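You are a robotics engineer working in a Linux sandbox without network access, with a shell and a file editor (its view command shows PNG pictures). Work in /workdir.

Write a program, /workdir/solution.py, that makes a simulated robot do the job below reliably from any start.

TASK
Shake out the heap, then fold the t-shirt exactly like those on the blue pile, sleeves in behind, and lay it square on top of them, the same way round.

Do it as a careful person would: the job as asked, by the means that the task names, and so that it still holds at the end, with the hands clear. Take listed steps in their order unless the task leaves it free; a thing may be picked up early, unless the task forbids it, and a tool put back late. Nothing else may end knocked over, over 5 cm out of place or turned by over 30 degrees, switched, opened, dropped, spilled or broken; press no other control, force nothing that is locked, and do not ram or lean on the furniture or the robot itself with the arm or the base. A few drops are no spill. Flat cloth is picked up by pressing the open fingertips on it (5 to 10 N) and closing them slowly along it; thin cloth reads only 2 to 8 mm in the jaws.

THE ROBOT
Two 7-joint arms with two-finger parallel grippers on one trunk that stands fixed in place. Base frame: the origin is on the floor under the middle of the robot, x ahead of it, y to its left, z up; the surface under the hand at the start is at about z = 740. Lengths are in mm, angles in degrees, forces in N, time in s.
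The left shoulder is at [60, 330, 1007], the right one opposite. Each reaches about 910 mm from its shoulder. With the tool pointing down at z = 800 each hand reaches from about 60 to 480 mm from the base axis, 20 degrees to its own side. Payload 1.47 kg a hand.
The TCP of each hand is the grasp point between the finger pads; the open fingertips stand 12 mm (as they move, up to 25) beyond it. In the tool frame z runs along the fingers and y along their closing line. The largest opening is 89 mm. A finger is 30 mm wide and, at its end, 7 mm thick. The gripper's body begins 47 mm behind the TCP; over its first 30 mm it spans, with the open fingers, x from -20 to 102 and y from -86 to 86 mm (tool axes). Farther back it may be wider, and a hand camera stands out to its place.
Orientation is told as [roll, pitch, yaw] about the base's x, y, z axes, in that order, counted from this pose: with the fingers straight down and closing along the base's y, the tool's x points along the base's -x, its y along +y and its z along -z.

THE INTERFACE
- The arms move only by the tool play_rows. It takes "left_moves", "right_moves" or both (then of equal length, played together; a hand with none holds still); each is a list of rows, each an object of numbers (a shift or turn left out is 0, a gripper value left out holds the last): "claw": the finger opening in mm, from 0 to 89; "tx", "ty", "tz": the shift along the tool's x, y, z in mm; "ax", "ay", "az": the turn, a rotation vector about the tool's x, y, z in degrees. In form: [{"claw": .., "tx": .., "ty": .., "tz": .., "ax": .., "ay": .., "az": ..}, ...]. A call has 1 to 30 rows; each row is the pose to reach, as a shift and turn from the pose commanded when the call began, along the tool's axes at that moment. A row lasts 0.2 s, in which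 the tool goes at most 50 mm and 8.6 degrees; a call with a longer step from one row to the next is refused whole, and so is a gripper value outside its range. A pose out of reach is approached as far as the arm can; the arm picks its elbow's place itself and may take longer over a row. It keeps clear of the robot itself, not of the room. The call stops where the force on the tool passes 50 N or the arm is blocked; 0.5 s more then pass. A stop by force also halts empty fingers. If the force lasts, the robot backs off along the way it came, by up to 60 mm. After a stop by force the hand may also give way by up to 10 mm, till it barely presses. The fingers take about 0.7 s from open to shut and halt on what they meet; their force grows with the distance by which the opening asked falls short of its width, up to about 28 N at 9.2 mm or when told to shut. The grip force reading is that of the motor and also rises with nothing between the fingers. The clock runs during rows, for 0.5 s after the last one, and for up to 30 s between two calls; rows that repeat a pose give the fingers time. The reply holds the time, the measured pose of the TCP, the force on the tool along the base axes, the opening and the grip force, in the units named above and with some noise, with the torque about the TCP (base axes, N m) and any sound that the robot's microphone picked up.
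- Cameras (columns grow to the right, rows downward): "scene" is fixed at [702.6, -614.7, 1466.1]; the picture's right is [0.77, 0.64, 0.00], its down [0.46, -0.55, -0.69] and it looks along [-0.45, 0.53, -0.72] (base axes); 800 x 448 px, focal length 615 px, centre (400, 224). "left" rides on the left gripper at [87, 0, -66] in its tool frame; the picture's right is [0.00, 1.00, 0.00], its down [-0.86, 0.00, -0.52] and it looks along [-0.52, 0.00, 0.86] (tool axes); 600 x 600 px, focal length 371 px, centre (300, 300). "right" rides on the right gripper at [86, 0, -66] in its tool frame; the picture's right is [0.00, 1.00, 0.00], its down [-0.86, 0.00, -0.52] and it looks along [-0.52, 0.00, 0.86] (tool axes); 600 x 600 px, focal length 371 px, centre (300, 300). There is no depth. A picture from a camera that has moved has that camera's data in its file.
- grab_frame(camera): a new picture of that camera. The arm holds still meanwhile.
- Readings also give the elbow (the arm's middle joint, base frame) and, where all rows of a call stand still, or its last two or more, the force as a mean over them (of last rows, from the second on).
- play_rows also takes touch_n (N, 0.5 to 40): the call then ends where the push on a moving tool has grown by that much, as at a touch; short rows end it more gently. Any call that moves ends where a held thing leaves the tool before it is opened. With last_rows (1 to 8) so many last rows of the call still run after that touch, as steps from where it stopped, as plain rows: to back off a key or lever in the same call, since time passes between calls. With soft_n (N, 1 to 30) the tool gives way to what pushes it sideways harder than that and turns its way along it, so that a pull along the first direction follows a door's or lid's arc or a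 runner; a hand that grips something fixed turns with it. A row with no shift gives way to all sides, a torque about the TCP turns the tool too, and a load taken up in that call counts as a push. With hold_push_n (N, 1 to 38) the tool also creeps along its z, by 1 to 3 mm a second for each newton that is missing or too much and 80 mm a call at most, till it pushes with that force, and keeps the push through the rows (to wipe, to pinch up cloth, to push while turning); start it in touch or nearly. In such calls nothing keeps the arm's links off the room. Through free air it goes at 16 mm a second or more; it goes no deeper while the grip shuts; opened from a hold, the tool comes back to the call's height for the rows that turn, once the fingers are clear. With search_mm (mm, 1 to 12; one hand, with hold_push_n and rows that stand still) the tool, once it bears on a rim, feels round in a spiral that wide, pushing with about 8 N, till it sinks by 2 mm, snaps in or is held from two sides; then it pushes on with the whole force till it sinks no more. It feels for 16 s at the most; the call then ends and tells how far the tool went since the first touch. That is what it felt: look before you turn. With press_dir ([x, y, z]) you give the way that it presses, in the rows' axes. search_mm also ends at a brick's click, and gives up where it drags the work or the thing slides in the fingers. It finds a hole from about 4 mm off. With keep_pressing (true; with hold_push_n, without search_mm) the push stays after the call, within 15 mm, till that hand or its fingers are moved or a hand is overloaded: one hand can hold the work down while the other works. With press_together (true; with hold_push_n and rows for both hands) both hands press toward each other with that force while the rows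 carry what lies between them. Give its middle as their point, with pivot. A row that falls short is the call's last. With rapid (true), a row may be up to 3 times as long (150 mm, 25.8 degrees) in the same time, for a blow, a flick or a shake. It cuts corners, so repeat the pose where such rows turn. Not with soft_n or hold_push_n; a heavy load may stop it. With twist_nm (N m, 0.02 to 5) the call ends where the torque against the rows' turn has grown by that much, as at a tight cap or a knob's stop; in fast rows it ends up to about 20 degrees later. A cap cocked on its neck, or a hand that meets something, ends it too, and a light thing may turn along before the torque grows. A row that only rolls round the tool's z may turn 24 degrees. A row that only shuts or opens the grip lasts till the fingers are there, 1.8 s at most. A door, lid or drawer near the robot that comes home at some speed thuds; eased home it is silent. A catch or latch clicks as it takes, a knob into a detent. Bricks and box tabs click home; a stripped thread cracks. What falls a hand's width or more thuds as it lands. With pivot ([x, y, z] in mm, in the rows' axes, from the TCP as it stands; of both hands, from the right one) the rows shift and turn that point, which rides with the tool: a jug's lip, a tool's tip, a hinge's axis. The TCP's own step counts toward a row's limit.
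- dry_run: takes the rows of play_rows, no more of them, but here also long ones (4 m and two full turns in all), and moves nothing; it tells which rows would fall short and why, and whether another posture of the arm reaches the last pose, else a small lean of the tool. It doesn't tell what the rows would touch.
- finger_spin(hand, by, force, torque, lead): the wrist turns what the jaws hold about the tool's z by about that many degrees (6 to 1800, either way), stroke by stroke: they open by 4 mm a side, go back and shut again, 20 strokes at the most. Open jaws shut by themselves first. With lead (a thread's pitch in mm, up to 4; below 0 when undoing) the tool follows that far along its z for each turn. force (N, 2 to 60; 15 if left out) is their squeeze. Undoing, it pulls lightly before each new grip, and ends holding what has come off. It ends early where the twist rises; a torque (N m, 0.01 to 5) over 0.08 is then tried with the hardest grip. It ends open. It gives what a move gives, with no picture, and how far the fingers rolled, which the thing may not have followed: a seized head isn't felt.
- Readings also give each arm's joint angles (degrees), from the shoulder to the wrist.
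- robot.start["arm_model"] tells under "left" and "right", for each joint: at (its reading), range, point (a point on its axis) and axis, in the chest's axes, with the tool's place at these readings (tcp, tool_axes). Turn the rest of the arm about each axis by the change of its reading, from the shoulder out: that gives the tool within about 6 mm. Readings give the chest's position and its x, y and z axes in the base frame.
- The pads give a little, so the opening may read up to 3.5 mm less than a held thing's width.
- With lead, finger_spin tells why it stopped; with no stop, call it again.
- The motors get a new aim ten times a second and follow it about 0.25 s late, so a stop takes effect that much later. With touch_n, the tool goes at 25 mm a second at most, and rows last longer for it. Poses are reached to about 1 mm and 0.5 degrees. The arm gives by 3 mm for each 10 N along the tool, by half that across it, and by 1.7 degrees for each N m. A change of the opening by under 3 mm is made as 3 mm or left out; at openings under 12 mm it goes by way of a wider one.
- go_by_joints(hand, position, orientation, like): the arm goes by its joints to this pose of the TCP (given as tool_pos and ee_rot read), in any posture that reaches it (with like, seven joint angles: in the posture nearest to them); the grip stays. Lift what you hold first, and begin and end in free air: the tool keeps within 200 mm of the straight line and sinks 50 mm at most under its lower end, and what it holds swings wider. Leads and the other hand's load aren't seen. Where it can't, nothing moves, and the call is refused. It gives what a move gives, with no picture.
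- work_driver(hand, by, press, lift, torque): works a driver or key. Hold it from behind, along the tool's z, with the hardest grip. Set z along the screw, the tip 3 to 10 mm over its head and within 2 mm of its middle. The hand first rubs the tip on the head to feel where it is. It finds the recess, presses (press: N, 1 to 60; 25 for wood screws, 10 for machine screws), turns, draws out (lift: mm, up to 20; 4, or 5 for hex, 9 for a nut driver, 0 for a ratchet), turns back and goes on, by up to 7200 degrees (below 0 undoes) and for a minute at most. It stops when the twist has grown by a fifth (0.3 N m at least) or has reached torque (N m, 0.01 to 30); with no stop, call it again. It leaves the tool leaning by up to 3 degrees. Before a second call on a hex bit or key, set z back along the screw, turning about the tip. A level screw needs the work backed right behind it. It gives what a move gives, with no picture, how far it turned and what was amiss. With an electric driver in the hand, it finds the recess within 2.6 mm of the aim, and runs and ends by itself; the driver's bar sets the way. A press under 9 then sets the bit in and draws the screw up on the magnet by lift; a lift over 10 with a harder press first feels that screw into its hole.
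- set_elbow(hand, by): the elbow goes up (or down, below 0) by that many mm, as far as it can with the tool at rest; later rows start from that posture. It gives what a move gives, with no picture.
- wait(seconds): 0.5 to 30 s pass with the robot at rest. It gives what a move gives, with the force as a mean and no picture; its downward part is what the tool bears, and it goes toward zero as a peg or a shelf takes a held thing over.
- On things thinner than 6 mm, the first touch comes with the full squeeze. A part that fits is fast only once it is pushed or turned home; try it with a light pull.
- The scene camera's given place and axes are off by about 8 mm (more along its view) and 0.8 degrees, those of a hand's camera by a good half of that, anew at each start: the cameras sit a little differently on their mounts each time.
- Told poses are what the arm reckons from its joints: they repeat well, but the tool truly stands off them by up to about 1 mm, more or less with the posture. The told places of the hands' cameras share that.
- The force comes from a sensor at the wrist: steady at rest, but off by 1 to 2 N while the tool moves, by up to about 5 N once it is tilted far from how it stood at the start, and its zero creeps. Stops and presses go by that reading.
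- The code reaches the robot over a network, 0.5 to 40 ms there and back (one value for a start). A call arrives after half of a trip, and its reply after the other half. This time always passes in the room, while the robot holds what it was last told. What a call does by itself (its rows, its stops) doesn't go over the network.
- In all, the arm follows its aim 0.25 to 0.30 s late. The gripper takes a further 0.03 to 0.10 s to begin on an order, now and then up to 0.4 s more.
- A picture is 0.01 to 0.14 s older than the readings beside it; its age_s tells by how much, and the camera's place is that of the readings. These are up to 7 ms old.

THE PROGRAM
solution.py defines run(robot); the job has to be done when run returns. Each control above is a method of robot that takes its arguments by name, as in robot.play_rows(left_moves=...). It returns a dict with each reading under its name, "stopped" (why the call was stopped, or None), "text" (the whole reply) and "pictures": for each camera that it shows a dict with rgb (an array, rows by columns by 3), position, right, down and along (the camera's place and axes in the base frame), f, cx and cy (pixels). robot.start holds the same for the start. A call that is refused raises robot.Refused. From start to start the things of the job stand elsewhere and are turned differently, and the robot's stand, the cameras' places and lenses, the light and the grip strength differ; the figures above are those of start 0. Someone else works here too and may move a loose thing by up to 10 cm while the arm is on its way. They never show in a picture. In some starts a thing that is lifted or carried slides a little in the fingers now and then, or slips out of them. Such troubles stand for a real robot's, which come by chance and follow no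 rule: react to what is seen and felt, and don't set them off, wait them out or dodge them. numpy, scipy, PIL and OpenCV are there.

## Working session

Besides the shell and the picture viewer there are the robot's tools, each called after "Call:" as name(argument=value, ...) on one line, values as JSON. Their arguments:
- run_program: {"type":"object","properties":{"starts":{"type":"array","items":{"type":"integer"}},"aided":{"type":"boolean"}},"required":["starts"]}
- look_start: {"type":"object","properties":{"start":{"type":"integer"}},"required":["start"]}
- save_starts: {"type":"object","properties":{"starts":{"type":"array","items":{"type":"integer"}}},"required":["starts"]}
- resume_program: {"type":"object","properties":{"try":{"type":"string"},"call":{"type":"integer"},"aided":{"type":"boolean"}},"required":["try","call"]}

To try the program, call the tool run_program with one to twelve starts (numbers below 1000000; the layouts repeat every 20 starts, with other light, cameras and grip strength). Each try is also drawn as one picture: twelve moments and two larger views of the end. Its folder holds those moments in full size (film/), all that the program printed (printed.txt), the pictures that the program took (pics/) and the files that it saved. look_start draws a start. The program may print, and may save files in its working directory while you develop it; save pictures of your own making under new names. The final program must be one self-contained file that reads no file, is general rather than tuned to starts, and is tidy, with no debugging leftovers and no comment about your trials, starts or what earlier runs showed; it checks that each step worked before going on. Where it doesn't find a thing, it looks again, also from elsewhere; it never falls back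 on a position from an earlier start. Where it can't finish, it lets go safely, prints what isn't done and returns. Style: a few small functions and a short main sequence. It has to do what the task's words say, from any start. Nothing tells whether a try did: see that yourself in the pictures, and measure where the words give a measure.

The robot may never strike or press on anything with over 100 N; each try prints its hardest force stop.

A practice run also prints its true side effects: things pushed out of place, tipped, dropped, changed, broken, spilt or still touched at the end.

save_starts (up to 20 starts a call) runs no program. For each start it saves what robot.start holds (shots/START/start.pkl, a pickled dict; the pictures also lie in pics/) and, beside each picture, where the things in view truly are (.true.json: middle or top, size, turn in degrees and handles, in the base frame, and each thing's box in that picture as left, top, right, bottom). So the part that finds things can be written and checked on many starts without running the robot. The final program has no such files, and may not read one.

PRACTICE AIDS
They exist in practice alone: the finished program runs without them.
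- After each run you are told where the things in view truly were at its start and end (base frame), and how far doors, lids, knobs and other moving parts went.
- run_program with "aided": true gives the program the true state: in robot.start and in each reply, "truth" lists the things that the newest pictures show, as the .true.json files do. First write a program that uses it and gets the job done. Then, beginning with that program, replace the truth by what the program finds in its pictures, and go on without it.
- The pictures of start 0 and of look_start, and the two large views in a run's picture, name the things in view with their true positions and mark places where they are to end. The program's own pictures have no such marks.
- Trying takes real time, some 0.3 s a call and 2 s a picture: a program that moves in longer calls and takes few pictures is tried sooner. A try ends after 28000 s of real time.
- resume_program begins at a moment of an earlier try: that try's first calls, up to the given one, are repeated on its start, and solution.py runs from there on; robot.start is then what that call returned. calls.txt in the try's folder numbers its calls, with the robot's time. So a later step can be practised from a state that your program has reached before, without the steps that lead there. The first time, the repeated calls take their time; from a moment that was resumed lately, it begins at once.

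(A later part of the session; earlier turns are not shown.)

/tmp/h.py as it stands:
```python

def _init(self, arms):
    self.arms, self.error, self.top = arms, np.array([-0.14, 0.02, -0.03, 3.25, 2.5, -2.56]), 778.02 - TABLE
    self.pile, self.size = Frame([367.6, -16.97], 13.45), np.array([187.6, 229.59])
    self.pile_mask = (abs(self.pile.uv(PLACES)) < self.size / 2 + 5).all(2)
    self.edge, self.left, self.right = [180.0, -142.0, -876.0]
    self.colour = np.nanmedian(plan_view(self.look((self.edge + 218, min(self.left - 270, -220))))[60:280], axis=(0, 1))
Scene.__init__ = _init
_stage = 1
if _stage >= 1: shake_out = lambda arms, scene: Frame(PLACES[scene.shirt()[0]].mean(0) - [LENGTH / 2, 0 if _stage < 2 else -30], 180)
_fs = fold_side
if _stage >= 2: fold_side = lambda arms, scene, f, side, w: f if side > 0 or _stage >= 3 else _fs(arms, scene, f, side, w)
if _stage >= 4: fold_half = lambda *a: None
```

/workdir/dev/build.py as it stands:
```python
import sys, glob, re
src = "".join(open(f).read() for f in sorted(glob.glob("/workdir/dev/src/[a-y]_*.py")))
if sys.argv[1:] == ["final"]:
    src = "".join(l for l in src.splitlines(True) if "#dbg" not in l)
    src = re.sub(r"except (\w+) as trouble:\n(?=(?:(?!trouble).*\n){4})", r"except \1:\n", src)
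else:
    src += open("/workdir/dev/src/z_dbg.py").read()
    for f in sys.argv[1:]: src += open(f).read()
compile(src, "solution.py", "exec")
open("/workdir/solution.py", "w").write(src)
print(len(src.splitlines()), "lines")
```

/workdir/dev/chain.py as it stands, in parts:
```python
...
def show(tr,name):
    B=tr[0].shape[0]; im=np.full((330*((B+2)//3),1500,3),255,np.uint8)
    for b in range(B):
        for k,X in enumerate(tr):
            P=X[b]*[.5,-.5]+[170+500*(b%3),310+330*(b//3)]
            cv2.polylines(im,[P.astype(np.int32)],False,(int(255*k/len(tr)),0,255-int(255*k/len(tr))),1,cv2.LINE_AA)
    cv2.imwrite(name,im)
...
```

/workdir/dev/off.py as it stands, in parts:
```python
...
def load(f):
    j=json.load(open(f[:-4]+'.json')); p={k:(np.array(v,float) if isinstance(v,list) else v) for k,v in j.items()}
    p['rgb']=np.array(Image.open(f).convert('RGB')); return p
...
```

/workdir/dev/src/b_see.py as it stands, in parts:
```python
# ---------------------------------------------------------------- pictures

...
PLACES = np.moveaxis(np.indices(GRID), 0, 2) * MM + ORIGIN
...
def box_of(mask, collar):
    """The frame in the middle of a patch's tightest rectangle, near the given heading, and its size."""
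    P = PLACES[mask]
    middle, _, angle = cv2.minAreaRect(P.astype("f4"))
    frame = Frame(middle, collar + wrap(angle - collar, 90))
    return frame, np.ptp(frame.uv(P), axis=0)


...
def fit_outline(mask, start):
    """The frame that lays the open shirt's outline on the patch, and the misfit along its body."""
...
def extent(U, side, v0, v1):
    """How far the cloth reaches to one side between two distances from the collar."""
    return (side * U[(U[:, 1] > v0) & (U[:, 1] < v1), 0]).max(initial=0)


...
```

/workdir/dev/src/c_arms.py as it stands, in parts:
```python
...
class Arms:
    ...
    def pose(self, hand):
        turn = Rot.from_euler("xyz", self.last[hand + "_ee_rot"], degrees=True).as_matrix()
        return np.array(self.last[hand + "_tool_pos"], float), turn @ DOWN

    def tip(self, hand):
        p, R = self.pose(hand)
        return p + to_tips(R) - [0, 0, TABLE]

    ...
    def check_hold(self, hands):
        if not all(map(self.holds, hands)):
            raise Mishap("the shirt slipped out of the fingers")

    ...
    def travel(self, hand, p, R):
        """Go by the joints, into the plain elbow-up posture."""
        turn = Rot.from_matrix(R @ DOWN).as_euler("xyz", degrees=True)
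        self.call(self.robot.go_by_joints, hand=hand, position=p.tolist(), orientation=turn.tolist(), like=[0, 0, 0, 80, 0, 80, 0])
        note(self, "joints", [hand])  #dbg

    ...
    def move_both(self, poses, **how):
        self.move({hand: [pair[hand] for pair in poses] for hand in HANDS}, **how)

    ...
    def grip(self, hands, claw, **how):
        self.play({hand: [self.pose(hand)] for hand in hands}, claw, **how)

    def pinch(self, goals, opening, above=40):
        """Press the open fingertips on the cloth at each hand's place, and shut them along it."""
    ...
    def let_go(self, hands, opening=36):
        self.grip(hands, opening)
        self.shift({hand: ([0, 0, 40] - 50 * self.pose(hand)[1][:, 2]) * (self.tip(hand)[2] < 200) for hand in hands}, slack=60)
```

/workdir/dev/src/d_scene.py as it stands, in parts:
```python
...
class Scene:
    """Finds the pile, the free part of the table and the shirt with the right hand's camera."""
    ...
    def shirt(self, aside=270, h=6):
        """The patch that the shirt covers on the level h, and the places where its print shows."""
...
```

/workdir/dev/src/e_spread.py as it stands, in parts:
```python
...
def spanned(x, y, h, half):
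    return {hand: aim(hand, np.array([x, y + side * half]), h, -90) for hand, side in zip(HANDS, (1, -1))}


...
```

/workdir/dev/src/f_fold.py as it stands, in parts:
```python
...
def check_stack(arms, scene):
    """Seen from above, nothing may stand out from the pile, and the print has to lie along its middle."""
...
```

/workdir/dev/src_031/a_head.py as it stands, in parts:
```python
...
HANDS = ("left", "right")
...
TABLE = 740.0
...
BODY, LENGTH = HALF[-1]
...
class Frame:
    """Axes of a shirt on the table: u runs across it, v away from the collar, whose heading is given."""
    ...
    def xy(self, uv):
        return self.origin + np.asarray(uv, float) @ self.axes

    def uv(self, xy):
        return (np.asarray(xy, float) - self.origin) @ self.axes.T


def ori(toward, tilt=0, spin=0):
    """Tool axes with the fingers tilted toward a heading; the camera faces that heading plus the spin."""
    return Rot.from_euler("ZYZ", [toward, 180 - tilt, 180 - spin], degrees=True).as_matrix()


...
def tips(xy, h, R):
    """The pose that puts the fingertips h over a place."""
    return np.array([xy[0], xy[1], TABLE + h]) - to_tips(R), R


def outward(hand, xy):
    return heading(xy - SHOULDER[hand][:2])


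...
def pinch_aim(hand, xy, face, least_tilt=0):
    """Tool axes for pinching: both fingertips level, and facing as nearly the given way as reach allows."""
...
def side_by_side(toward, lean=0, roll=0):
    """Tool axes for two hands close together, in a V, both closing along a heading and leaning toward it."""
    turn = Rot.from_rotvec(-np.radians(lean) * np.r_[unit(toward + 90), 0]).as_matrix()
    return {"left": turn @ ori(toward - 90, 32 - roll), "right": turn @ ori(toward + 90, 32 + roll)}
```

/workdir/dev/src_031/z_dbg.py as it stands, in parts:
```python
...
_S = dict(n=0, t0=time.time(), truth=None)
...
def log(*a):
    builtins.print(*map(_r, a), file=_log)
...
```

```bash
cd /workdir; sed -n 68,112p runs/032_start37/log.txt | cut -c1-250; sed -n 80,96p runs/032_start37/calls.txt; for r in 32 34 35 37 38 39 42 46; do grep -B3 "^open" runs/032_start$r/log.txt | grep look | tail -1; done
```

```text
#57 [462s 123] hold_push_n press_dir claw0  | r [542, -467, 2] F[-0.5, -0.8, 6.9] w4.8 g8 j26
#58 [469s 124]  claw0  | l [258, -159, 2] F[-0.1, -0.6, 1.7] w4.0 g18 j29 | r [542, -467, 2] F[-0.4, -0.8, 6.8] w4.8 g8 j26
#59 [493s 127]   | l [443, -199, 489] F[-0.3, 0.0, -0.2] w4.0 g17 j-31 | r [442, -569, 485] F[0.1, 0.0, -0.9] w4.8 g8 j55
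#60 [505s 129] rapid  | l [442, -200, 490] F[-0.3, -0.2, -0.1] w4.0 g17 j-31 | r [443, -569, 486] F[-0.2, 0.2, -0.5] w4.8 g8 j55
#61 [524s 132] touch_n stopped in row 2 (right hand): touch; the commanded pose now l | l [442, -145, 489] F[-0.2, -2.1, -0.3] w4.0 g18 j-37 | r [442, -623, 486] F[-0.3, 2.4, -0.5] w4.8 g8 j48
SPAN 469.55
#62 [533s 134]   | l [442, -155, 490] F[-0.1, -1.0, -0.1] w4.0 g17 j-34 | r [442, -613, 490] F[0.0, 0.7, -0.6] w4.8 g8 j50
#63 [548s 136] rapid  | l [442, -155, 490] F[-0.3, -0.8, -0.1] w4.0 g17 j-34 | r [442, -613, 490] F[-0.1, 0.9, -0.7] w4.8 g8 j50
#64 [576s 140]   | l [294, -148, 26] F[-0.1, -1.4, 0.4] w3.6 g28 j-16 | r [292, -618, 25] F[-0.1, 2.1, -0.4] w4.8 g8 j37
#65 [583s 141]  claw36  | l [293, -148, 25] F[-0.1, -0.6, 0.0] w35.7 g0 j-16 | r [292, -618, 25] F[0.1, 0.2, -0.2] w35.7 g0 j37
#66 [588s 142]   | l [293, -148, 115] F[0.0, -0.1, 0.2] w35.7 g0 j-20 | r [292, -619, 115] F[-0.1, 0.2, -0.3] w35.7 g0 j46
#67 [592s 146]  claw89  | l [379, 224, 341] F[0.3, -0.2, 0.1] w88.8 g0 j3
#68 [594s 149]  claw89  | r [402, -375, 566] F[-0.2, -0.1, -0.5] w88.4 g0 j-3
#69 look [[[535.0, -240.0, 746.0], [574.0, -531.0, 743.0], [294.0, -632.0, 751.0], [268.0, -168.0, 749.0]], [349.0, -386.0, 746.0], 0.69, 766.0]
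fit [197.44, -393.69] 183.72 [17.68, 44.53, 48.42, 50.52, 55.06]
open 48.42 [234.61, 234.35] [362.75, 359.47, 352.07]
hem 0.99
STATE restretch False [[551.0, -377.0], 187, 150]
HEM side 1 -999.0 0
#70 [598s 153]  claw40  | r [556, -513, 80] F[-0.1, 0.2, -0.5] w39.9 g0 j59
#71 [601s 157]  claw40  | l [528, -242, 82] F[0.2, -0.3, 0.0] w40.3 g0 j-31
#72 [602s 159]   | l [525, -244, 40] F[-0.1, -0.5, 0.1] w40.3 g0 j-31 | r [556, -514, 40] F[-0.2, 0.1, -0.3] w39.9 g0 j57
#73 [610s 161] touch_n stopped in row 2 (left hand): touch; the commanded pose now li | l [525, -243, 2] F[0.2, -0.4, 1.2] w40.3 g0 j-31
#74 [619s 163] hold_push_n press_dir claw0  | l [526, -244, 2] F[-1.2, 0.8, 6.6] w3.1 g28 j-31
#75 [635s 165] touch_n stopped in row 2 (right hand): touch; the commanded pose now l | r [557, -514, 1] F[0.0, 0.0, 1.2] w39.9 g0 j56
#76 [643s 167] hold_push_n press_dir claw0  | r [557, -514, 2] F[-1.7, 0.4, 7.2] w3.1 g28 j55
#77 [667s 170]   | l [442, -256, 487] F[-0.4, 0.3, -0.4] w3.1 g28 j-28 | r [444, -511, 485] F[0.0, 0.3, -0.5] w3.1 g28 j64
#78 [679s 173] rapid  | l [441, -256, 488] F[0.1, -0.7, -0.6] w3.1 g28 j-28 | r [442, -511, 486] F[-0.1, 0.1, -0.2] w3.1 g28 j64
#79 [688s 175] touch_n stopped in row 1 (right hand): touch; the commanded pose now l | l [441, -234, 488] F[0.0, -1.8, -0.3] w3.1 g28 j-30 | r [443, -531, 485] F[-0.1, 2.3, -0.1] w3.1 g27 j61
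SPAN 289.41
#80 [693s 175]   | l [443, -244, 491] F[-0.1, -0.2, 0.0] w3.1 g28 j-28 | r [442, -524, 490] F[0.1, 0.1, -0.5] w3.1 g28 j62
#81 [703s 177] rapid  | l [443, -245, 490] F[0.0, -0.2, -0.1] w3.1 g28 j-28 | r [441, -524, 491] F[-0.1, 0.2, -0.4] w3.1 g27 j62
#82 [736s 183]   | l [613, -197, 16] F[-0.2, -1.1, 0.0] w3.1 g28 j-37 | r [615, -489, 15] F[-0.2, 1.1, -0.1] w3.1 g28 j67
#83 [745s 185]  claw36  | l [614, -197, 14] F[0.1, -0.3, 0.2] w35.9 g0 j-37 | r [614, -487, 15] F[0.0, 0.5, -0.6] w36.3 g0 j67
#84 [750s 186]   | l [603, -186, 103] F[-0.1, 0.0, 0.4] w35.9 g0 j-38 | r [615, -487, 105] F[-0.1, 0.3, 0.2] w36.3 g0 j69
#85 [753s 190]  claw89  | l [381, 226, 339] F[0.2, -0.4, 0.0] w88.8 g0 j2
#86 [755s 193]  claw89  | r [400, -374, 565] F[0.3, 0.2, -0.4] w88.8 g0 j-1
#87 look [[[632.0, -194.0, 742.0], [642.0, -495.0, 752.0], [342.0, -500.0, 741.0], [331.0, -194.0, 748.0]], [223.0, -342.0, 742.0], 0.91, 775.0]
fit [207.32, -341.95] 180.43 [3.53, 5.96, 6.44, 6.61, 8.09]
open 6.44 [189.16, 184.91] [429.66, 424.76, 423.73]
#88 [757s 194]  claw89  | l [380, 226, 340] F[0.1, -0.3, 0.5] w88.8 g0 j2
#89 [758s 195]  claw89  | r [400, -342, 565] F[-0.4, 0.1, -0.1] w88.8 g0 j3
#90 look [[[632.0, -194.0, 742.0], [642.0, -495.0, 752.0], [342.0, -500.0, 741.0], [331.0, -194.0, 748.0]], [223.0, -342.0, 742.0], 0.91, 775.0]
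fit [208.79, -343.12] 180.55 [3.15, 5.61, 6.04, 6.47, 7.12]
side 1 [208.79, -343.12] 180.55 6.04 [155, 182, 194, 198, 157, 157, 155, 154, 156, 159]
80 175.4 s play_rows
81 177.2 s play_rows
82 182.8 s play_rows
83 184.7 s play_rows
84 186.1 s play_rows
85 189.8 s play_rows
86 193.0 s play_rows
87 193.0 s grab_frame
88 193.9 s play_rows
89 194.7 s play_rows
90 194.7 s grab_frame
91 197.9 s play_rows
92 198.9 s play_rows
93 201.3 s play_rows
94 206.8 s play_rows
95 207.6 s play_rows
96 209.8 s play_rows
#146 look [[[632.0, -141.0, 746.0], [627.0, -439.0, 741.0], [349.0, -472.0, 741.0], [346.0, -144.0, 741.0]], [229.0, -314.0, 742.0], 0.88, 775.0]
#185 look [[[643.0, -125.0, 742.0], [643.0, -407.0, 742.0], [349.0, -438.0, 741.0], [385.0, -86.0, 741.0]], [265.0, -210.0, 742.0], 0.86, 769.0]
#119 look [[[647.0, -140.0, 744.0], [642.0, -462.0, 746.0], [339.0, -463.0, 741.0], [356.0, -121.0, 741.0]], [226.0, -307.0, 742.0], 0.92, 777.0]
#87 look [[[632.0, -194.0, 742.0], [642.0, -495.0, 752.0], [342.0, -500.0, 741.0], [331.0, -194.0, 748.0]], [223.0, -342.0, 742.0], 0.91, 775.0]
#131 look [[[685.0, -95.0, 742.0], [694.0, -397.0, 750.0], [395.0, -451.0, 741.0], [390.0, -110.0, 743.0]], [273.0, -269.0, 742.0], 0.92, 770.0]
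#178 look [[[643.0, -155.0, 742.0], [639.0, -464.0, 744.0], [333.0, -452.0, 741.0], [340.0, -114.0, 750.0]], [229.0, -328.0, 742.0], 0.93, 774.0]
#129 look [[[629.0, -115.0, 751.0], [652.0, -413.0, 753.0], [309.0, -482.0, 742.0], [294.0, -80.0, 747.0]], [231.0, -315.0, 742.0], 0.91, 772.0]
#129 look [[[637.0, -147.0, 747.0], [628.0, -441.0, 747.0], [339.0, -468.0, 741.0], [338.0, -164.0, 741.0]], [230.0, -312.0, 742.0], 0.9, 768.0]
```

```bash
cd /workdir; cp -r dev/src dev/src_032; cat shots/$(ls shots | head -1)/pics/*scene*.true.json | python3 -c "
import json,sys
for t in json.load(sys.stdin): print(t)" | cut -c1-600; tail -25 runs/032_start46/printed.txt; ls runs/032_start46 | head -8; sed -n '/^box/,$p' runs/032_start46/log.txt | tail -42 | cut -c1-200
```

```text
time_s
things
calls.txt
film
film.png
log.txt
pics
plan_004.png
plan_006.png
plan_008.png
box [445.0, -275.0] 180.0 [194.0, 438.0] 0.94 [[95, 93], [93, 93], [93, 93], [97, 95], [97, 97], [97, 93], [95, 89]]
#179 [1564s 378]  claw40  | r [655, -348, 82] F[2.1, -0.1, 2.2] w40.4 g0 j-125
#180 [1567s 381]  claw40  | l [655, -196, 80] F[-0.3, -0.8, -0.2] w40.0 g0 j-64
#181 [1568s 383]   | l [654, -197, 42] F[0.2, -0.2, 0.1] w40.0 g0 j-65 | r [654, -348, 40] F[2.2, 0.2, 2.4] w40.4 g0 j-128
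#182 [1576s 386] touch_n stopped in row 2 (left hand): touch; the commanded pose now li | l [654, -196, 3] F[0.0, 0.3, 1.1] w40.0 g0 j-68
#183 [1588s 388] hold_push_n press_dir claw0  | l [655, -197, 2] F[-1.6, 0.2, 6.3] w2.4 g27 j-68
#184 [1603s 390] touch_n stopped in row 2 (right hand): touch; the commanded pose now l | r [654, -348, 4] F[2.2, 0.0, 4.3] w40.4 g0 j-130
#185 [1619s 392] hold_push_n press_dir claw0  | r [655, -348, 5] F[2.2, 0.1, 6.8] w4.4 g27 j-130
#186 [1660s 398]   | l [302, -196, 22] F[0.0, 0.0, 0.3] w2.4 g27 j-80 | r [300, -347, 23] F[2.1, 0.1, 2.7] w4.4 g27 j-137
#187 [1668s 399]  claw30  | l [302, -196, 22] F[-0.2, -0.1, 0.0] w30.4 g0 j-80 | r [300, -347, 23] F[1.9, 0.1, 2.5] w29.6 g0 j-137
#188 [1676s 400]   | l [297, -170, 104] F[-0.1, -0.2, -0.1] w30.4 g0 j-58 | r [300, -372, 106] F[2.0, -0.4, 2.1] w29.6 g0 j-124
#189 [1681s 404]  claw89  | l [302, 520, 341] F[0.1, -0.4, 0.2] w88.8 g0 j10
#190 [1683s 408]  claw89  | r [409, -92, 565] F[-1.0, -0.4, 0.7] w88.8 g0 j27
#191 look [[[281.0, -220.0, 748.0], [282.0, -334.0, 753.0], [355.0, -308.0, 758.0], [358.0, -218.0, 762.0]], [256.0, -274.0, 742.0], 0.29, 781.0]
pile? [348.61, 78.86] 5.71 [179.5, 222.29] 0.89
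#192 [1686s 410]  claw89  | l [380, 268, 340] F[0.0, -0.2, 0.1] w88.8 g0 j-0
#193 [1687s 411]  claw89  | r [399, -191, 566] F[-0.5, -0.1, 0.1] w88.8 g0 j9
#194 look [[[281.0, -220.0, 748.0], [282.0, -334.0, 753.0], [355.0, -308.0, 758.0], [358.0, -218.0, 762.0]], [256.0, -274.0, 742.0], 0.29, 781.0]
box [358.67, -275.53] 181.08 [206.15, 223.21] 0.91 [[103, 103], [102, 94], [97, 100]]
#195 [1691s 415]  claw44  | r [458, -364, 80] F[2.2, -0.3, 3.0] w43.6 g0 j-141
#196 [1694s 418]  claw44  | l [457, -191, 80] F[-0.1, -0.1, -0.2] w44.0 g0 j-58
#197 [1696s 419]   | l [458, -191, 39] F[-0.2, 0.3, -0.4] w44.0 g0 j-61 | r [461, -360, 40] F[2.5, -0.3, 3.1] w43.6 g0 j-146
#198 [1710s 422] touch_n stopped in row 2 (left hand): touch; the commanded pose now li | l [459, -193, 8] F[0.0, -0.4, 1.5] w44.0 g0 j-62
#199 [1726s 424] hold_push_n press_dir claw0  | l [458, -194, 7] F[-1.3, 0.2, 6.4] w7.2 g19 j-63
#200 [1745s 426] touch_n stopped in row 2 (right hand): touch; the commanded pose now l | r [461, -359, 8] F[2.5, 0.4, 5.8] w43.6 g0 j-149
#201 [1754s 428] hold_push_n press_dir claw0  | r [461, -360, 8] F[2.9, 0.0, 6.7] w6.4 g27 j-150
#202 [1802s 435]   | l [416, 71, 279] F[-0.1, -0.1, -0.3] w6.8 g19 j-67 | r [429, -96, 278] F[2.5, -0.1, 2.7] w6.4 g27 j-100
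#203 [1813s 436]   | l [475, 174, 281] F[-0.3, -0.4, -0.4] w6.8 g19 j-79 | r [492, 7, 281] F[1.9, 0.1, 3.0] w6.4 g27 j-90
#204 [1870s 443]   | l [260, 153, 61] F[0.2, -0.4, 0.3] w6.8 g18 j-15 | r [271, -17, 61] F[3.4, -0.3, 3.7] w6.4 g27 j-139
#205 [1878s 444]  claw[0, 14, 18, 22, 22, 22]  | l [260, 153, 61] F[0.1, -0.4, 0.4] w6.8 g18 j-15 | r [270, -16, 60] F[3.3, -0.1, 3.9] w6.4 g27 j-139
#206 [1887s 444]  claw22  | l [261, 153, 60] F[0.0, 0.0, 0.0] w22.0 g0 j-15 | r [269, -15, 60] F[2.6, -0.5, 3.0] w22.4 g0 j-139
#207 [1899s 446]   | l [253, 174, 145] F[-0.2, 0.2, 0.3] w22.0 g0 j-19 | r [267, -47, 138] F[2.5, -0.8, 3.0] w22.4 g0 j-111
#208 [1900s 448]   | l [339, 160, 202] F[-0.1, -0.2, -0.1] w22.0 g0 j-20 | r [356, -6, 202] F[2.5, -0.1, 2.9] w22.4 g0 j-99
#209 [1904s 453]  claw89  | l [301, 521, 340] F[-0.2, -0.3, -0.1] w88.8 g0 j35
#210 [1907s 456]  claw89  | r [329, 78, 420] F[-0.5, -0.6, 0.2] w88.8 g0 j36
#211 look [[[394.0, 151.0, 789.0], [407.0, 2.0, 792.0], [375.0, 27.0, 793.0], [362.0, 135.0, 800.0]], [464.0, 69.0, 783.0], 0.32, 818.0]
CHECK 19.48 [-102.89, -125.28] [114.23, 121.3] 696 [12.25, 13.61] [189.5, 232.29]
RESULT {'corners': [[-99.0, 99.0], [91.0, 113.0], [108.0, -95.0], [-90.0, -113.0]], 'neck': [19.0, -113.0], 'own': [[-70.0, -52.0], [80.0, -49.0], [51.0, -20.0], [-57.0, -18.0]], 'top': 818.0, 'est': 
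```

```bash
cd /workdir; for s in 32 35 38 39 42 46; do grep -B1 -A1 "claw\[" runs/032_start$s/log.txt | cut -c1-200; echo; done; sed -n 203,208p runs/032_start46/calls.txt; python3 - <<'E'
import json,glob
f=sorted(glob.glob('/workdir/shots/*/pics/*scene*.true.json'))[0]
for t in json.load(open(f))['things']: print(t)
E
```

```text
#225 [2084s 493]   | l [260, 128, 68] F[0.8, 0.1, -1.0] w5.8 g28 j-21 | r [260, -26, 68] F[0.9, -0.3, 0.1] w6.1 g28 j-124
#226 [2098s 495]  claw[0, 16, 24, 32, 32, 32]  | l [230, 130, 68] F[0.6, -0.1, -1.3] w32.0 g0 j-18 | r [231, -26, 68] F[0.4, -0.7, -0.4] w31.7 g0 j-114
#227 [2101s 496]  claw32  | l [229, 130, 68] F[0.4, 0.2, -1.3] w32.0 g0 j-18 | r [231, -25, 68] F[0.5, -0.6, 0.0] w31.7 g0 j-114

#209 [2030s 475]   | l [302, 121, 53] F[1.9, 0.6, 2.0] w5.6 g22 j-101 | r [318, -46, 54] F[1.8, 0.4, 0.7] w3.8 g22 j-136
#210 [2058s 478]  claw[0, 16, 24, 32, 32, 32]  | l [272, 120, 51] F[0.8, 0.5, -0.1] w32.5 g0 j-103 | r [288, -46, 51] F[1.2, -0.6, 0.0] w32.5 g1 j-127
#211 [2063s 479]  claw32  | l [272, 120, 51] F[0.8, 0.6, -0.1] w32.5 g0 j-103 | r [288, -46, 51] F[0.8, -0.4, -0.2] w32.5 g0 j-127

#208 [2008s 473]   | l [329, 166, 63] F[1.1, 0.1, 0.5] w3.2 g27 j-94 | r [355, 24, 65] F[1.0, 0.1, -0.6] w6.8 g28 j-142
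#209 [2028s 476]  claw[0, 16, 24, 32, 32, 32]  | l [299, 160, 64] F[0.7, 0.4, 0.1] w32.4 g0 j-88 | r [327, 19, 63] F[0.7, -0.4, -0.8] w32.0 g1 j-135
#210 [2034s 477]  claw32  | l [299, 160, 64] F[0.7, 0.4, 0.1] w32.4 g0 j-88 | r [327, 19, 63] F[0.7, -0.3, -0.7] w32.0 g0 j-135

#255 [2410s 574]   | l [382, 160, 51] F[3.7, 0.3, 6.9] w6.5 g28 j-135 | r [334, 3, 50] F[3.4, -2.6, 8.2] w4.9 g28 j-165
#256 [2424s 576]  claw[0, 14, 22, 30, 38, 44]  | l [353, 166, 46] F[2.8, 1.0, 5.6] w44.3 g2 j-127 | r [308, 10, 46] F[1.6, -1.9, 5.8] w44.8 g2 j-143
#257 [2429s 577]  claw44  | l [353, 166, 46] F[2.9, 1.0, 6.1] w44.3 g3 j-127 | r [308, 10, 46] F[1.6, -1.8, 5.7] w44.8 g2 j-143

#207 [1960s 465]   | l [299, 141, 49] F[2.9, 0.0, 5.5] w6.1 g28 j-107 | r [317, -15, 47] F[3.5, 1.0, 4.8] w3.5 g28 j-146
#208 [1983s 467]  claw[0, 14, 22, 30, 38, 44]  | l [271, 141, 43] F[1.3, -0.6, 2.3] w44.2 g2 j-101 | r [290, -18, 44] F[2.6, 0.6, 3.8] w44.2 g1 j-137
#209 [1993s 468]  claw44  | l [272, 141, 43] F[1.2, -0.4, 2.4] w44.2 g1 j-101 | r [290, -18, 44] F[2.6, 0.9, 4.3] w44.2 g2 j-137

#204 [1870s 443]   | l [260, 153, 61] F[0.2, -0.4, 0.3] w6.8 g18 j-15 | r [271, -17, 61] F[3.4, -0.3, 3.7] w6.4 g27 j-139
#205 [1878s 444]  claw[0, 14, 18, 22, 22, 22]  | l [260, 153, 61] F[0.1, -0.4, 0.4] w6.8 g18 j-15 | r [270, -16, 60] F[3.3, -0.1, 3.9] w6.4 g27 j-139
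#206 [1887s 444]  claw22  | l [261, 153, 60] F[0.0, 0.0, 0.0] w22.0 g0 j-15 | r [269, -15, 60] F[2.6, -0.5, 3.0] w22.4 g0 j-139

203 436.4 s play_rows
204 442.8 s play_rows
205 443.6 s play_rows
206 444.5 s play_rows
207 446.1 s play_rows
208 448.0 s play_rows
{'name': 'blue painting t-shirt', 'centre': [512.0, -259.0, 772.0], 'corners': [[414.0, -215.0, 742.0], [583.0, -358.0, 744.0], [613.0, -310.0, 744.0], [465.0, -142.0, 748.0]], 'top_z': 851.0, 'own_corners': [[591.0, -254.0, 741.0], [519.0, -263.0, 741.0], [463.0, -161.0, 741.0], [567.0, -336.0, 741.0]], 'lies_open': 0.21, 'neck': [428.0, -237.0, 745.0], 'box': [413, 303, 547, 448]}
{'name': 'folded painting t-shirt', 'centre': [370.0, 54.0, 771.0], 'size': [189.0, 229.0, 21.0], 'yaw': -113.0, 'tilt': 0, 'foot_top_z': [761.0, 782.0], 'box': [439, 141, 593, 252]}
{'name': 'folded painting t-shirt', 'centre': [379.0, 58.0, 750.0], 'size': [189.0, 229.0, 21.0], 'yaw': -116.0, 'tilt': 0, 'foot_top_z': [738.0, 762.0], 'box': [445, 183, 595, 261]}
{'name': 'washing basket', 'centre': [769.0, 73.0, 782.0], 'size': [230.0, 300.0, 85.0], 'yaw': 86.0, 'tilt': 0, 'foot_top_z': [740.0, 825.0], 'box': [631, 192, 800, 418]}
```

```bash
cd /workdir; ls runs/032_start37/pics | head -6; cat runs/032_start37/pics/$(ls runs/032_start37/pics | grep json | head -1) | head -40 | tr -d ' \n'; echo; sed -n 1,22p runs/032_start37/log.txt | cut -c1-200; cat dev/crop.py dev/looks.py
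```

```text
000_left.json
000_left.png
000_right.json
000_right.png
000_scene.json
000_scene.png
{"position":[375.7,18.6,1102.2],"right":[0.0013,1.0,0.0008],"down":[0.8564,-0.0015,0.5164],"along":[0.5164,0.0,-0.8564],"f":371.4,"cx":300.0,"cy":300.0,"age_s":0.11}
VAR {'h': 28, 'back': 12, 'claws': [0, 14, 18, 22, 22, 22]}
#1 [2s 4] joints  | l [300, 520, 340] F[-0.3, 0.1, 0.2] w88.8 g0 j17
#2 [3s 7] joints  | r [408, -150, 565] F[-0.1, -0.2, -0.1] w88.8 g0 j24
#3 [4s 8]  claw89  | r [408, -150, 565] F[-0.2, -0.1, 0.0] w88.8 g0 j24
#4 look [[[439.0, -245.0, 741.0], [511.0, -236.0, 741.0], [567.0, -339.0, 741.0], [463.0, -164.0, 741.0]], [602.0, -263.0, 745.0], 0.2, 851.0]
pile? [366.71, 24.37] -6.34 [176.25, 217.77] 0.87
#5 [6s 10]  claw89  | r [349, 24, 300] F[0.1, -0.4, -0.1] w88.8 g0 j104
#6 look [[[439.0, -245.0, 741.0], [511.0, -236.0, 741.0], [567.0, -339.0, 741.0], [463.0, -164.0, 741.0]], [602.0, -263.0, 745.0], 0.2, 851.0]
#7 [8s 13]  claw89  | r [346, 25, 300] F[0.0, -0.1, -0.2] w88.8 g0 j6
#8 look [[[439.0, -245.0, 741.0], [511.0, -236.0, 741.0], [567.0, -339.0, 741.0], [463.0, -164.0, 741.0]], [602.0, -263.0, 745.0], 0.2, 851.0]
#9 [11s 16]  claw89  | r [346, -25, 300] F[0.0, -0.1, 0.1] w88.8 g0 j-91
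#10 look [[[439.0, -245.0, 741.0], [511.0, -236.0, 741.0], [567.0, -339.0, 741.0], [463.0, -164.0, 741.0]], [602.0, -263.0, 745.0], 0.2, 851.0]
#11 [14s 19]  claw89  | r [348, -76, 450] F[-0.1, -0.3, 0.0] w88.8 g0 j-1
#12 look [[[439.0, -245.0, 741.0], [511.0, -236.0, 741.0], [567.0, -339.0, 741.0], [463.0, -164.0, 741.0]], [602.0, -263.0, 745.0], 0.2, 851.0]
calibration 4 [-0.36, -0.69, -0.66, 4.14, 0.57, -5.25, 334.99, 16.65, 779.78] 4.02
#13 [16s 21]  claw89  | r [408, -145, 565] F[0.0, -0.3, -0.1] w88.8 g0 j28
#14 look [[[439.0, -245.0, 741.0], [511.0, -236.0, 741.0], [567.0, -339.0, 741.0], [463.0, -164.0, 741.0]], [602.0, -263.0, 745.0], 0.2, 851.0]
pile? [373.64, 11.85] -7.28 [176.82, 218.23] 0.89
#15 [18s 23]  claw89  | r [408, -384, 566] F[-0.1, -0.3, -0.3] w88.8 g0 j-4
#16 look [[[439.0, -245.0, 741.0], [511.0, -236.0, 741.0], [567.0, -339.0, 741.0], [463.0, -164.0, 741.0]], [602.0, -263.0, 745.0], 0.2, 851.0]
room 182.0 -104.0 -830.0
#17 [21s 26]  claw89  | l [379, 226, 339] F[-0.4, -0.1, 0.0] w88.8 g0 j10
import sys
from PIL import Image, ImageDraw
n=int(sys.argv[1]); sc=float(sys.argv[2]); x0,x1,y0,y1=map(float,sys.argv[3].split(',')); fs=sys.argv[4:]
box=tuple(int(v) for v in ((y0+950)/2,(x0-150)/2,(y1+950)/2,(x1-150)/2))
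w,h=int((box[2]-box[0])*sc),int((box[3]-box[1])*sc)
M=Image.new('RGB',(w*n,h*((len(fs)+n-1)//n)))
for k,f in enumerate(fs):
    i=Image.open(f).convert('RGB').crop(box).resize((w,h),Image.LANCZOS)
    ImageDraw.Draw(i).text((3,h-12),f.replace('runs/','').replace('.png','').replace('start','s').replace('plan_',''),fill=(255,255,0))
    M.paste(i,((k%n)*w,(k//n)*h))
M.save('/tmp/m.png')
"""usage: looks.py run_start first count [cols scale] -> montage of the looks of the shake-out"""
import sys,re,subprocess
d='runs/'+sys.argv[1]; L=open(d+'/log.txt').read().splitlines()
k=next(i for i,l in enumerate(L) if l.startswith('room'))
fs=[f"{d}/plan_{int(l.split()[0][1:]):03d}.png" for l in L[k:] if re.match(r'#\d+ look',l)]
a,n=int(sys.argv[2]),int(sys.argv[3])
print(' '.join(fs[a:a+n]))
```

```bash
cd /workdir; cat > dev/res.py <<'E'
"""usage: res.py run  -> writes /tmp/h.py, a harness that rebuilds the Scene from that run's log"""
import sys, re, cv2, numpy as np
run = sys.argv[1]
L = open(f"/workdir/runs/{run}/log.txt").read().splitlines()
def nums(l): return [float(x) for x in re.findall(r"-?\d+\.?\d*", l)]
cal = nums(next(l for l in L if l.startswith("calibration")))[1:]
k = next(i for i, l in enumerate(L) if l.startswith("room"))
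pile = nums([l for l in L[:k] if l.startswith("pile?")][-1]); room = nums(L[k])
n = int([l for l in L[:k] if " look" in l][-2].split()[0][1:])
im = cv2.imread(f"/workdir/runs/{run}/raw_{n:03d}.png")[60:280, :, ::-1].reshape(-1, 3).astype(float) + 1
im = im[im.sum(1) > 45]; colour = np.median(im / im.sum(1, keepdims=True), 0).tolist()
open("/tmp/h.py", "w").write(f'''
def _init(self, arms):
    self.arms, self.error, self.top = arms, np.array({cal[:6]}), {cal[8]} - TABLE
    self.pile, self.size = Frame({pile[:2]}, {pile[2]}), np.array({pile[3:5]}) + 10
    self.pile_mask = (abs(self.pile.uv(PLACES)) < self.size / 2).all(2)
    self.edge, self.left, self.right = {room}
    self.colour = np.array({colour})
Scene.__init__ = _init
''')
E
cat > /tmp/x.py <<'E'
def snap(arms):
    got = arms.robot.grab_frame(camera="scene"); _S["n"] += 1
    cv2.imwrite(f"snap_{_S['n']:03d}.png", got["pictures"]["scene"]["rgb"][..., ::-1])

def fold_under(arms, scene, frame, U, side, line, pull):
    along = U[abs(U[:, 0] - side * line) < 8, 1]
    ends = {"left": along.max() - 12, "right": along.min() + 15}
    places = {hand: frame.xy([side * line, v]) for hand, v in ends.items()}
    R = {"left": pinch_aim("left", places["left"], outward("left", places["left"]), 30), "right": pinch_aim("right", places["right"], frame.collar)}
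    arms.pinch({hand: (places[hand], R[hand]) for hand in HANDS}, V["open"])
    def at(u, h):
        return {hand: tips(frame.xy([side * u, ends[hand]]), h, R[hand]) for hand in HANDS}
    H, end = V["H"], line + pull - V["loss"]
    top = end - H + V["h"]
    arms.move_both([at(line + 0.35 * (top - line), 0.6 * H), at(top, H)], step=20)
    snap(arms)
    arms.move_both([at(end, V["h"])], step=20)
    snap(arms)
    arms.check_hold(HANDS)
    arms.grip(HANDS, 22)
    arms.move_both([at(end + 10, V["h"] + 10), at(end + 15, 90)], step=20)

def see(scene, y, h=6):
    mask, marks = scene.shirt(scene.left - y, h)
    return mask, marks

def stack(arms, scene, size):
    mask, _ = scene.shirt(130, 8)
    frame, found = box_of(mask, 0)
    U = frame.uv(PLACES[mask])
    log("box", frame.origin, frame.collar, found)
    v = size[1] - found[1] / 2
    places = {hand: (side * (extent(U, side, v - 20, v + 20) - 16), v) for hand, side in zip(HANDS, (-1, 1))}
    pile, top, hang, stop = scene.pile, scene.top, size[1] - 15, size[1] / 2 - 25
    roll = np.clip((pile.origin[1] - 30) / 7, -5, 15)
    tools = side_by_side(frame.collar, 0, roll)
    arms.pinch({hand: (frame.xy(places[hand]), tools[hand]) for hand in HANDS}, 44)
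    def lifting(v, h):
        return {hand: tips(frame.xy([places[hand][0], v]), h, tools[hand]) for hand in HANDS}
    def laying(v, h, lean=0):
        return {hand: tips(pile.xy([places[hand][0], v]), top + h, R) for hand, R in side_by_side(pile.collar, lean, roll).items()}
    first = stop - 14 - hang
    arms.move_both([lifting(v - 15, 100), lifting(v - 40, top + hang + 40)], step=20)
    snap(arms)
    arms.move_both([laying(first, hang + 40)], step=25)
    snap(arms)
    arms.check_hold(HANDS)
    arms.move_both([laying(first, hang + 5), laying(stop - 30, 33, 8), laying(stop, 28, 8)], step=20)
    snap(arms)
    arms.grip(HANDS, 22)
    arms.let_go(HANDS, 22)
    arms.move_both([laying(0, 170)], slack=100)

V = dict(open=32, H=160, h=18, loss=14)
def _run(robot):
    arms = Arms(robot); scene = Scene(arms); size = scene.size
    if STAGE < 1:
        half = (arms.tip("left") - arms.tip("right"))[1] / 2 + 6
        arms.move_both([spanned(scene.edge + dx, scene.left - 238, h, half) for dx, h in ((400, 470), (470, 440), (470, 395), (48, 15))])
        arms.let_go(HANDS)
    if STAGE < 2:
        mask, marks = see(scene, scene.left - 238)
        frame, misfit = fit_outline(mask, Frame(PLACES[mask].mean(0) + [LENGTH / 2, 0], 0))
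        U = frame.uv(PLACES[mask]); log("print", frame.uv(marks).mean(0))
        pull = scene.left - 25 - frame.xy([-size[0] / 2, LENGTH / 2])[1]
        fold_under(arms, scene, frame, U, -1, size[0] / 2, pull)
    if STAGE < 3:
        mask, marks = see(scene, scene.left - 160)
        P = PLACES[mask]; start = Frame([P[:, 0].max(), marks.mean(0)[1]], 0); U = start.uv(P)
        edge = np.array([(-extent(U, -1, v - 8, v + 8), v) for v in range(70, 390, 20)])
        slope, offset = np.polyfit(edge[:, 1], edge[:, 0], 1)
        frame = Frame(start.xy([offset + size[0] / 2, 0]), start.collar + np.degrees(np.arctan(slope)))
        frame = Frame(frame.xy([0, frame.uv(P)[:, 1].min()]), frame.collar); U = frame.uv(P)
        log("second", frame.origin, frame.collar, frame.uv(marks).mean(0), [(round(extent(U, -1, v, v + 20)), round(extent(U, 1, v, v + 20))) for v in range(30, 420, 40)])
        fold_under(arms, scene, frame, U, 1, size[0] / 2, 0)
    stack(arms, scene, size)
    check_stack(arms, scene)
E
echo "STAGE=0" > /tmp/s.py; python3 dev/res.py 032_start37; python3 dev/build.py /tmp/h.py /tmp/x.py /tmp/s.py; cat /tmp/h.py
```

```text
859 lines

def _init(self, arms):
    self.arms, self.error, self.top = arms, np.array([-0.36, -0.69, -0.66, 4.14, 0.57, -5.25]), 779.78 - TABLE
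    self.pile, self.size = Frame([373.64, 11.85], -7.28), np.array([176.82, 218.23]) + 10
    self.pile_mask = (abs(self.pile.uv(PLACES)) < self.size / 2).all(2)
    self.edge, self.left, self.right = [182.0, -104.0, -830.0]
    self.colour = np.array([0.3030927835051546, 0.36764705882352944, 0.32786885245901637])
Scene.__init__ = _init
```

Call:
resume_program(try="032_start37", call=81, aided=true)

```text
start 37: the program ran to its end; ended at 231 s after 25 calls; force stops 0; side effects: none; picture: runs/033_start37/film.png
truly, at the start (base frame, mm): blue painting t-shirt middle [518.0, -241.0, 772.0], its own corners (two of the hem, then the upper outer ends) [[439.0, -245.0, 741.0], [511.0, -236.0, 741.0], [567.0, -339.0, 741.0], [463.0, -164.0, 741.0]], the middle of its top edge [602.0, -263.0, 745.0], 20% lying open; folded painting t-shirt middle [372.0, 12.0, 771.0], turned -97.0 degrees; folded painting t-shirt middle [382.0, 9.0, 750.0], turned -99.0 degrees; washing basket middle [796.0, 51.0, 782.0], turned 98.0 degrees
truly, at the end (base frame, mm): blue painting t-shirt middle [413.0, -249.0, 747.0], its own corners (two of the hem, then the upper outer ends) [[207.0, -112.0, 742.0], [186.0, -367.0, 758.0], [512.0, -473.0, 748.0], [509.0, -186.0, 744.0]], the middle of its top edge [603.0, -235.0, 742.0], 78% lying open; folded painting t-shirt middle [372.0, 12.0, 771.0], turned -97.0 degrees; folded painting t-shirt middle [382.0, 9.0, 750.0], turned -99.0 degrees; washing basket middle [796.0, 51.0, 782.0], turned 98.0 degrees
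EXC
```

```bash
cd /workdir; cut -c1-230 runs/033_start37/log.txt; cat > dev/show.py <<'E'
"""usage: show.py run_start [scale] -> /tmp/m.png with the plan views (top) and scene snaps (below) of that try"""
import sys,glob
from PIL import Image, ImageDraw
tiles=[]
for d in sys.argv[1:]:
    for f in sorted(glob.glob(f'/workdir/runs/{d}/raw_*.png')+glob.glob(f'/workdir/runs/{d}/snap_*.png'),key=lambda f:f[-7:]):
        i=Image.open(f).convert('RGB')
        i=i.crop((170,0,590,300)).resize((630,450),Image.LANCZOS) if 'raw_' in f else i.crop((130,0,757,448)).resize((630,450))
        ImageDraw.Draw(i).text((3,438),d+' '+f[-7:-4],fill=(255,255,0)); tiles.append(i)
n=3; M=Image.new('RGB',(630*n,450*((len(tiles)+n-1)//n)))
for k,i in enumerate(tiles): M.paste(i,(k%n*630,k//n*450))
M.save('/tmp/m.png')
E
python3 dev/show.py 033_start37
```

```text
#1 [411s 182]   | l [229, -196, 15] F[0.3, -2.4, 0.4] w3.1 g28 j-6 | r [231, -488, 14] F[0.1, 2.4, 0.3] w3.1 g28 j63
#2 [415s 183]  claw36  | l [229, -196, 15] F[0.2, -0.4, 0.4] w35.9 g0 j-6 | r [231, -489, 15] F[-0.2, 0.1, 0.0] w36.3 g0 j63
#3 [417s 184]   | l [229, -196, 105] F[0.4, -0.1, 0.2] w35.9 g0 j-10 | r [231, -489, 105] F[-0.2, 0.4, -0.3] w36.3 g0 j62
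#4 [420s 187]  claw89  | l [381, 225, 342] F[0.1, -0.4, 0.4] w88.8 g0 j4
#5 [421s 190]  claw89  | r [403, -342, 564] F[-0.1, 0.1, 0.0] w88.8 g0 j5
#6 look [[[211.0, -192.0, 753.0], [187.0, -473.0, 757.0], [517.0, -571.0, 747.0], [529.0, -221.0, 751.0]], [606.0, -337.0, 749.0], 0.9, 766.0]
fit [617.18, -343.77] -1.17 [5.17, 10.57, 11.19, 11.94, 12.31]
print [2.34, 139.93]
#7 [424s 194]  claw32  | r [581, -252, 80] F[0.1, 0.2, 0.1] w31.5 g0 j6
#8 [427s 197]  claw32  | l [199, -242, 80] F[-0.1, -0.3, 0.4] w31.5 g0 j28
#9 [427s 198]   | l [198, -243, 42] F[-0.3, -0.9, 0.3] w31.5 g0 j34 | r [581, -250, 41] F[-0.1, 0.0, -0.1] w31.5 g0 j5
#10 [431s 200] touch_n stopped in row 2 (left hand): touch; the commanded pose now li | l [199, -242, 3] F[-0.4, -0.2, 1.6] w31.5 g0 j38
#11 [436s 202] hold_push_n press_dir claw0  | l [199, -242, 3] F[-0.2, 0.3, 6.6] w2.1 g28 j38
#12 [443s 204] touch_n stopped in row 2 (right hand): touch; the commanded pose now l | r [582, -249, 2] F[0.3, 0.3, 1.7] w31.5 g0 j4
#13 [447s 206] hold_push_n press_dir claw0  | r [582, -250, 2] F[-2.4, -0.2, 7.7] w3.1 g27 j4
#14 [455s 208]   | l [197, -280, 160] F[0.2, -0.1, 0.1] w2.1 g28 j18 | r [580, -289, 156] F[-0.2, 0.2, -0.2] w3.1 g28 j3
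#16 [465s 211]   | l [200, -139, 17] F[-0.1, -0.7, 0.4] w2.1 g28 j31 | r [585, -146, 18] F[-0.2, 0.2, 0.1] w3.1 g27 j17
#18 [470s 212]  claw22  | l [200, -139, 18] F[-0.1, -0.5, 0.5] w22.1 g0 j31 | r [584, -146, 18] F[0.1, 0.3, 0.1] w22.1 g0 j17
#19 [472s 213]   | l [201, -123, 90] F[-0.5, -0.3, -0.3] w22.1 g0 j22 | r [583, -132, 90] F[-0.5, 0.3, 0.1] w22.1 g0 j20
#20 [474s 216]  claw89  | l [380, 226, 339] F[0.3, -0.4, 0.3] w88.8 g0 j38
UNTWIST left [-95.8, 52.6, 141.6, 125.5, -35.9, 90.4, 37.7]
#21 [476s 221] joints  | l [380, 227, 340] F[0.1, -0.5, 0.1] w88.8 g0 j-22
UNTWISTED left [-32.8, -44.5, 32.4, 126.4, 25.8, 83.7, -22.5]
#22 [478s 224]  claw89  | r [399, -264, 566] F[-0.2, 0.2, 0.3] w88.8 g0 j17
#23 look [[[207.0, -112.0, 742.0], [186.0, -367.0, 758.0], [512.0, -473.0, 748.0], [509.0, -186.0, 744.0]], [603.0, -235.0, 742.0], 0.78, 771.0]
second [616.38, -221.46] -0.34 [14.72, 139.47] [[93, 161], [95, 227], [95, 257], [95, 227], [94, 168], [92, 166], [88, 166], [90, 164], [99, 163], [117, 161]]
#24 [480s 227]  claw32  | r [586, -316, 80] F[0.3, 0.6, 0.4] w31.5 g0 j-4
#25 [482s 231]  claw32  | l [200, -288, 93] F[-0.3, -0.1, 0.0] w31.9 g0 j-43
SHORT ['left hand out of reach, approached as far as the arm can: row 15 (row 15: the arm would meet the other arm; short by 30.0 mm and 3.0 degrees)'] [[-50.4, -40.9, 123.2, 110.1, 68.3, 29.1, -43.4]]
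Traceback (most recent call last):
  File "solution.py", line 770, in run
    _run(robot)
    ~~~~^^^^^^^
  File "solution.py", line 856, in _run
    fold_under(arms, scene, frame, U, 1, size[0] / 2, 0)
    ~~~~~~~~~~^^^^^^^^^^^^^^^^^^^^^^^^^^^^^^^^^^^^^^^^^^
  File "solution.py", line 791, in fold_under
    arms.pinch({hand: (places[hand], R[hand]) for hand in HANDS}, V["open"])
    ~~~~~~~~~~^^^^^^^^^^^^^^^^^^^^^^^^^^^^^^^^^^^^^^^^^^^^^^^^^^^^^^^^^^^^^^
  File "solution.py", line 327, in pinch
    self.move({hand: [tips(xy, h, R)]}, claw=opening)
    ~~~~~~~~~^^^^^^^^^^^^^^^^^^^^^^^^^^^^^^^^^^^^^^^^
  File "solution.py", line 304, in move
    raise Mishap("a hand fell short of its aim")
<run_path>.Mishap: a hand fell short of its aim
```

View /tmp/m.png

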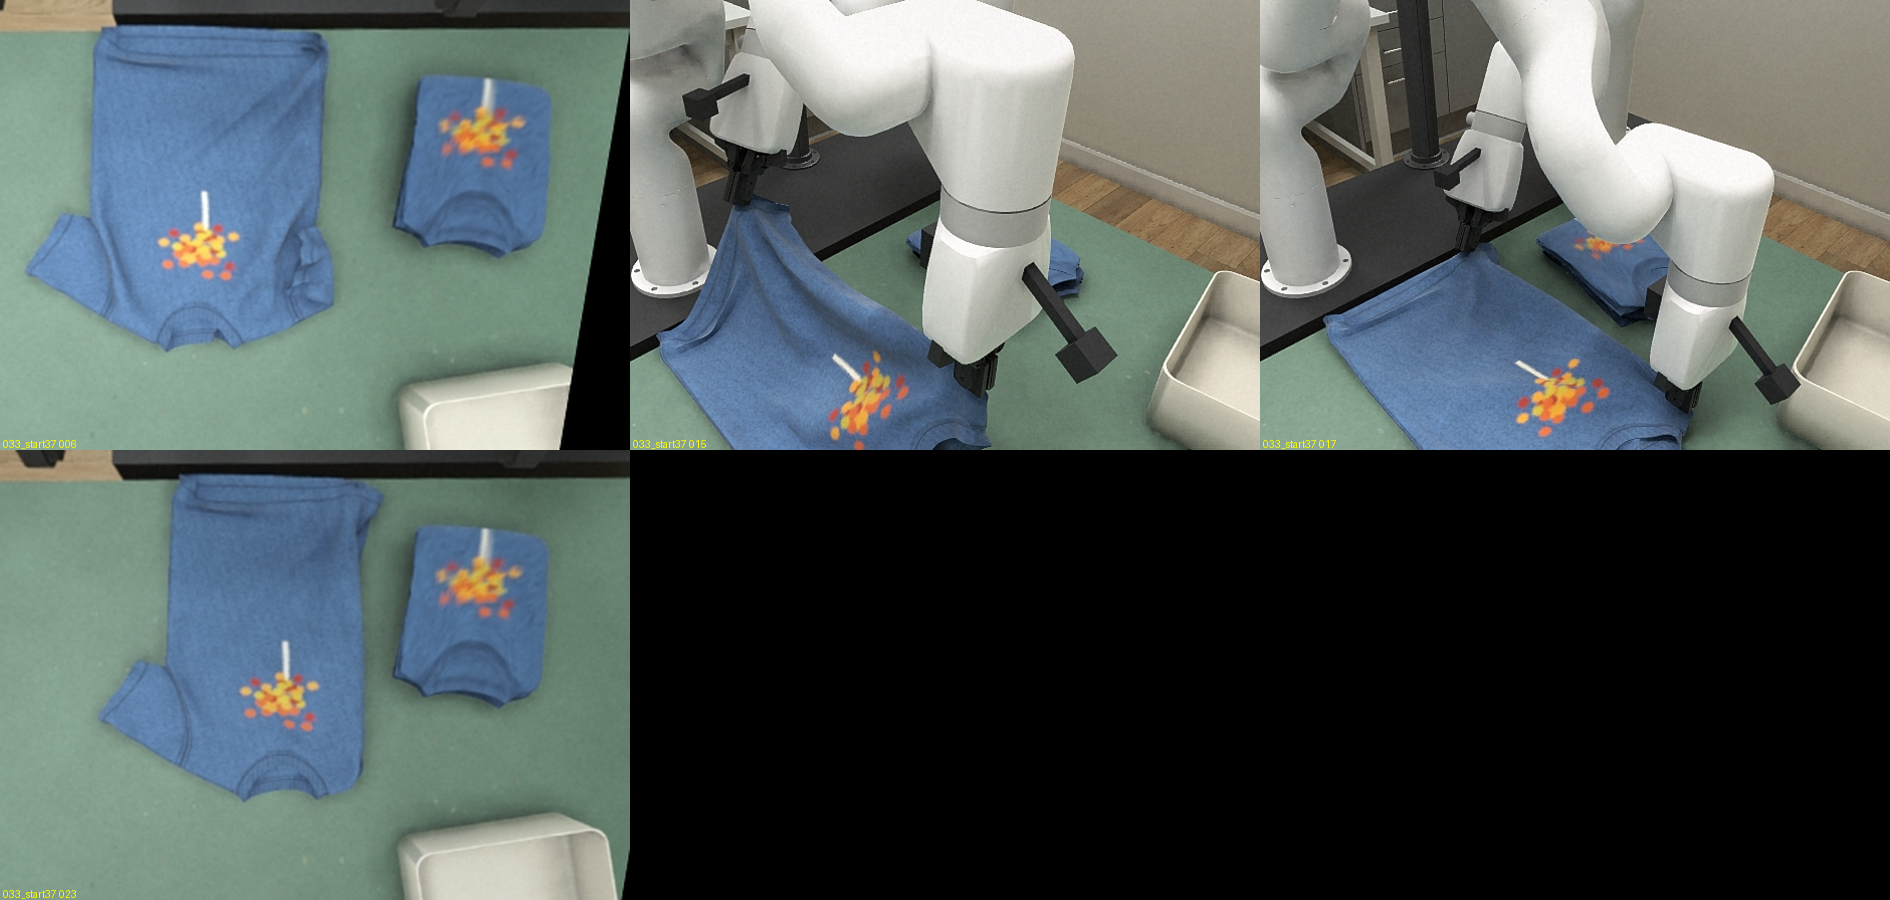

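```bash
cd /workdir; cat > /tmp/y.py <<'E'
def dry(arms, ways):
    moves = {}
    for hand, path in ways.items():
        p0, R0 = arms.pose(hand)
        moves[hand + "_moves"] = [dict(zip(("tx","ty","tz","ax","ay","az"), map(float, [*(p - p0) @ R0, *Rot.from_matrix(R0.T @ R).as_rotvec(degrees=True)]))) for p, R in path]
    try: return arms.robot.dry_run(**moves)["text"].replace("\n", " | ")[:420]
    except arms.robot.Refused as e: return "REF " + str(e)
def _run(robot):
    arms = Arms(robot)
    arms.travel("left", *tips((400, 100), 300, ori(-40, 10)))
    for rface in (0,):
      for x in (230, 270, 310):
        arms.travel("right", *tips((x + 380, -330), 220, ori(0, 15, rface)))
        for name, R in (("out30", ori(-72, 30)), ("v0", ori(0, 0)), ("-30/15", ori(-30, 15)), ("-45/25", ori(-45, 25))):
            try: arms.travel("left", *tips((x + 30, -100), 220, R))
            except Mishap as e: log("no", e); continue
            for y in (-280, -350):
                Rr = ori(0, 10, rface)
                ways = {"left": [tips((x, y), 80, R), tips((x, y), 0, R), tips((x, y + 50), 100, R), tips((x, y + 150), 160, R), tips((x, y), 18, R)],
                        "right": [tips((x + 380, y - 40), 80, Rr), tips((x + 380, y - 40), 0, Rr), tips((x + 380, y + 10), 100, Rr), tips((x + 380, y + 110), 160, Rr), tips((x + 380, y - 40), 18, Rr)]}
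                log(x, name, y, arms.last["left_elbow"], arms.last["right_elbow"], dry(arms, ways))
E
python3 dev/build.py /tmp/y.py
```

```text
794 lines
```

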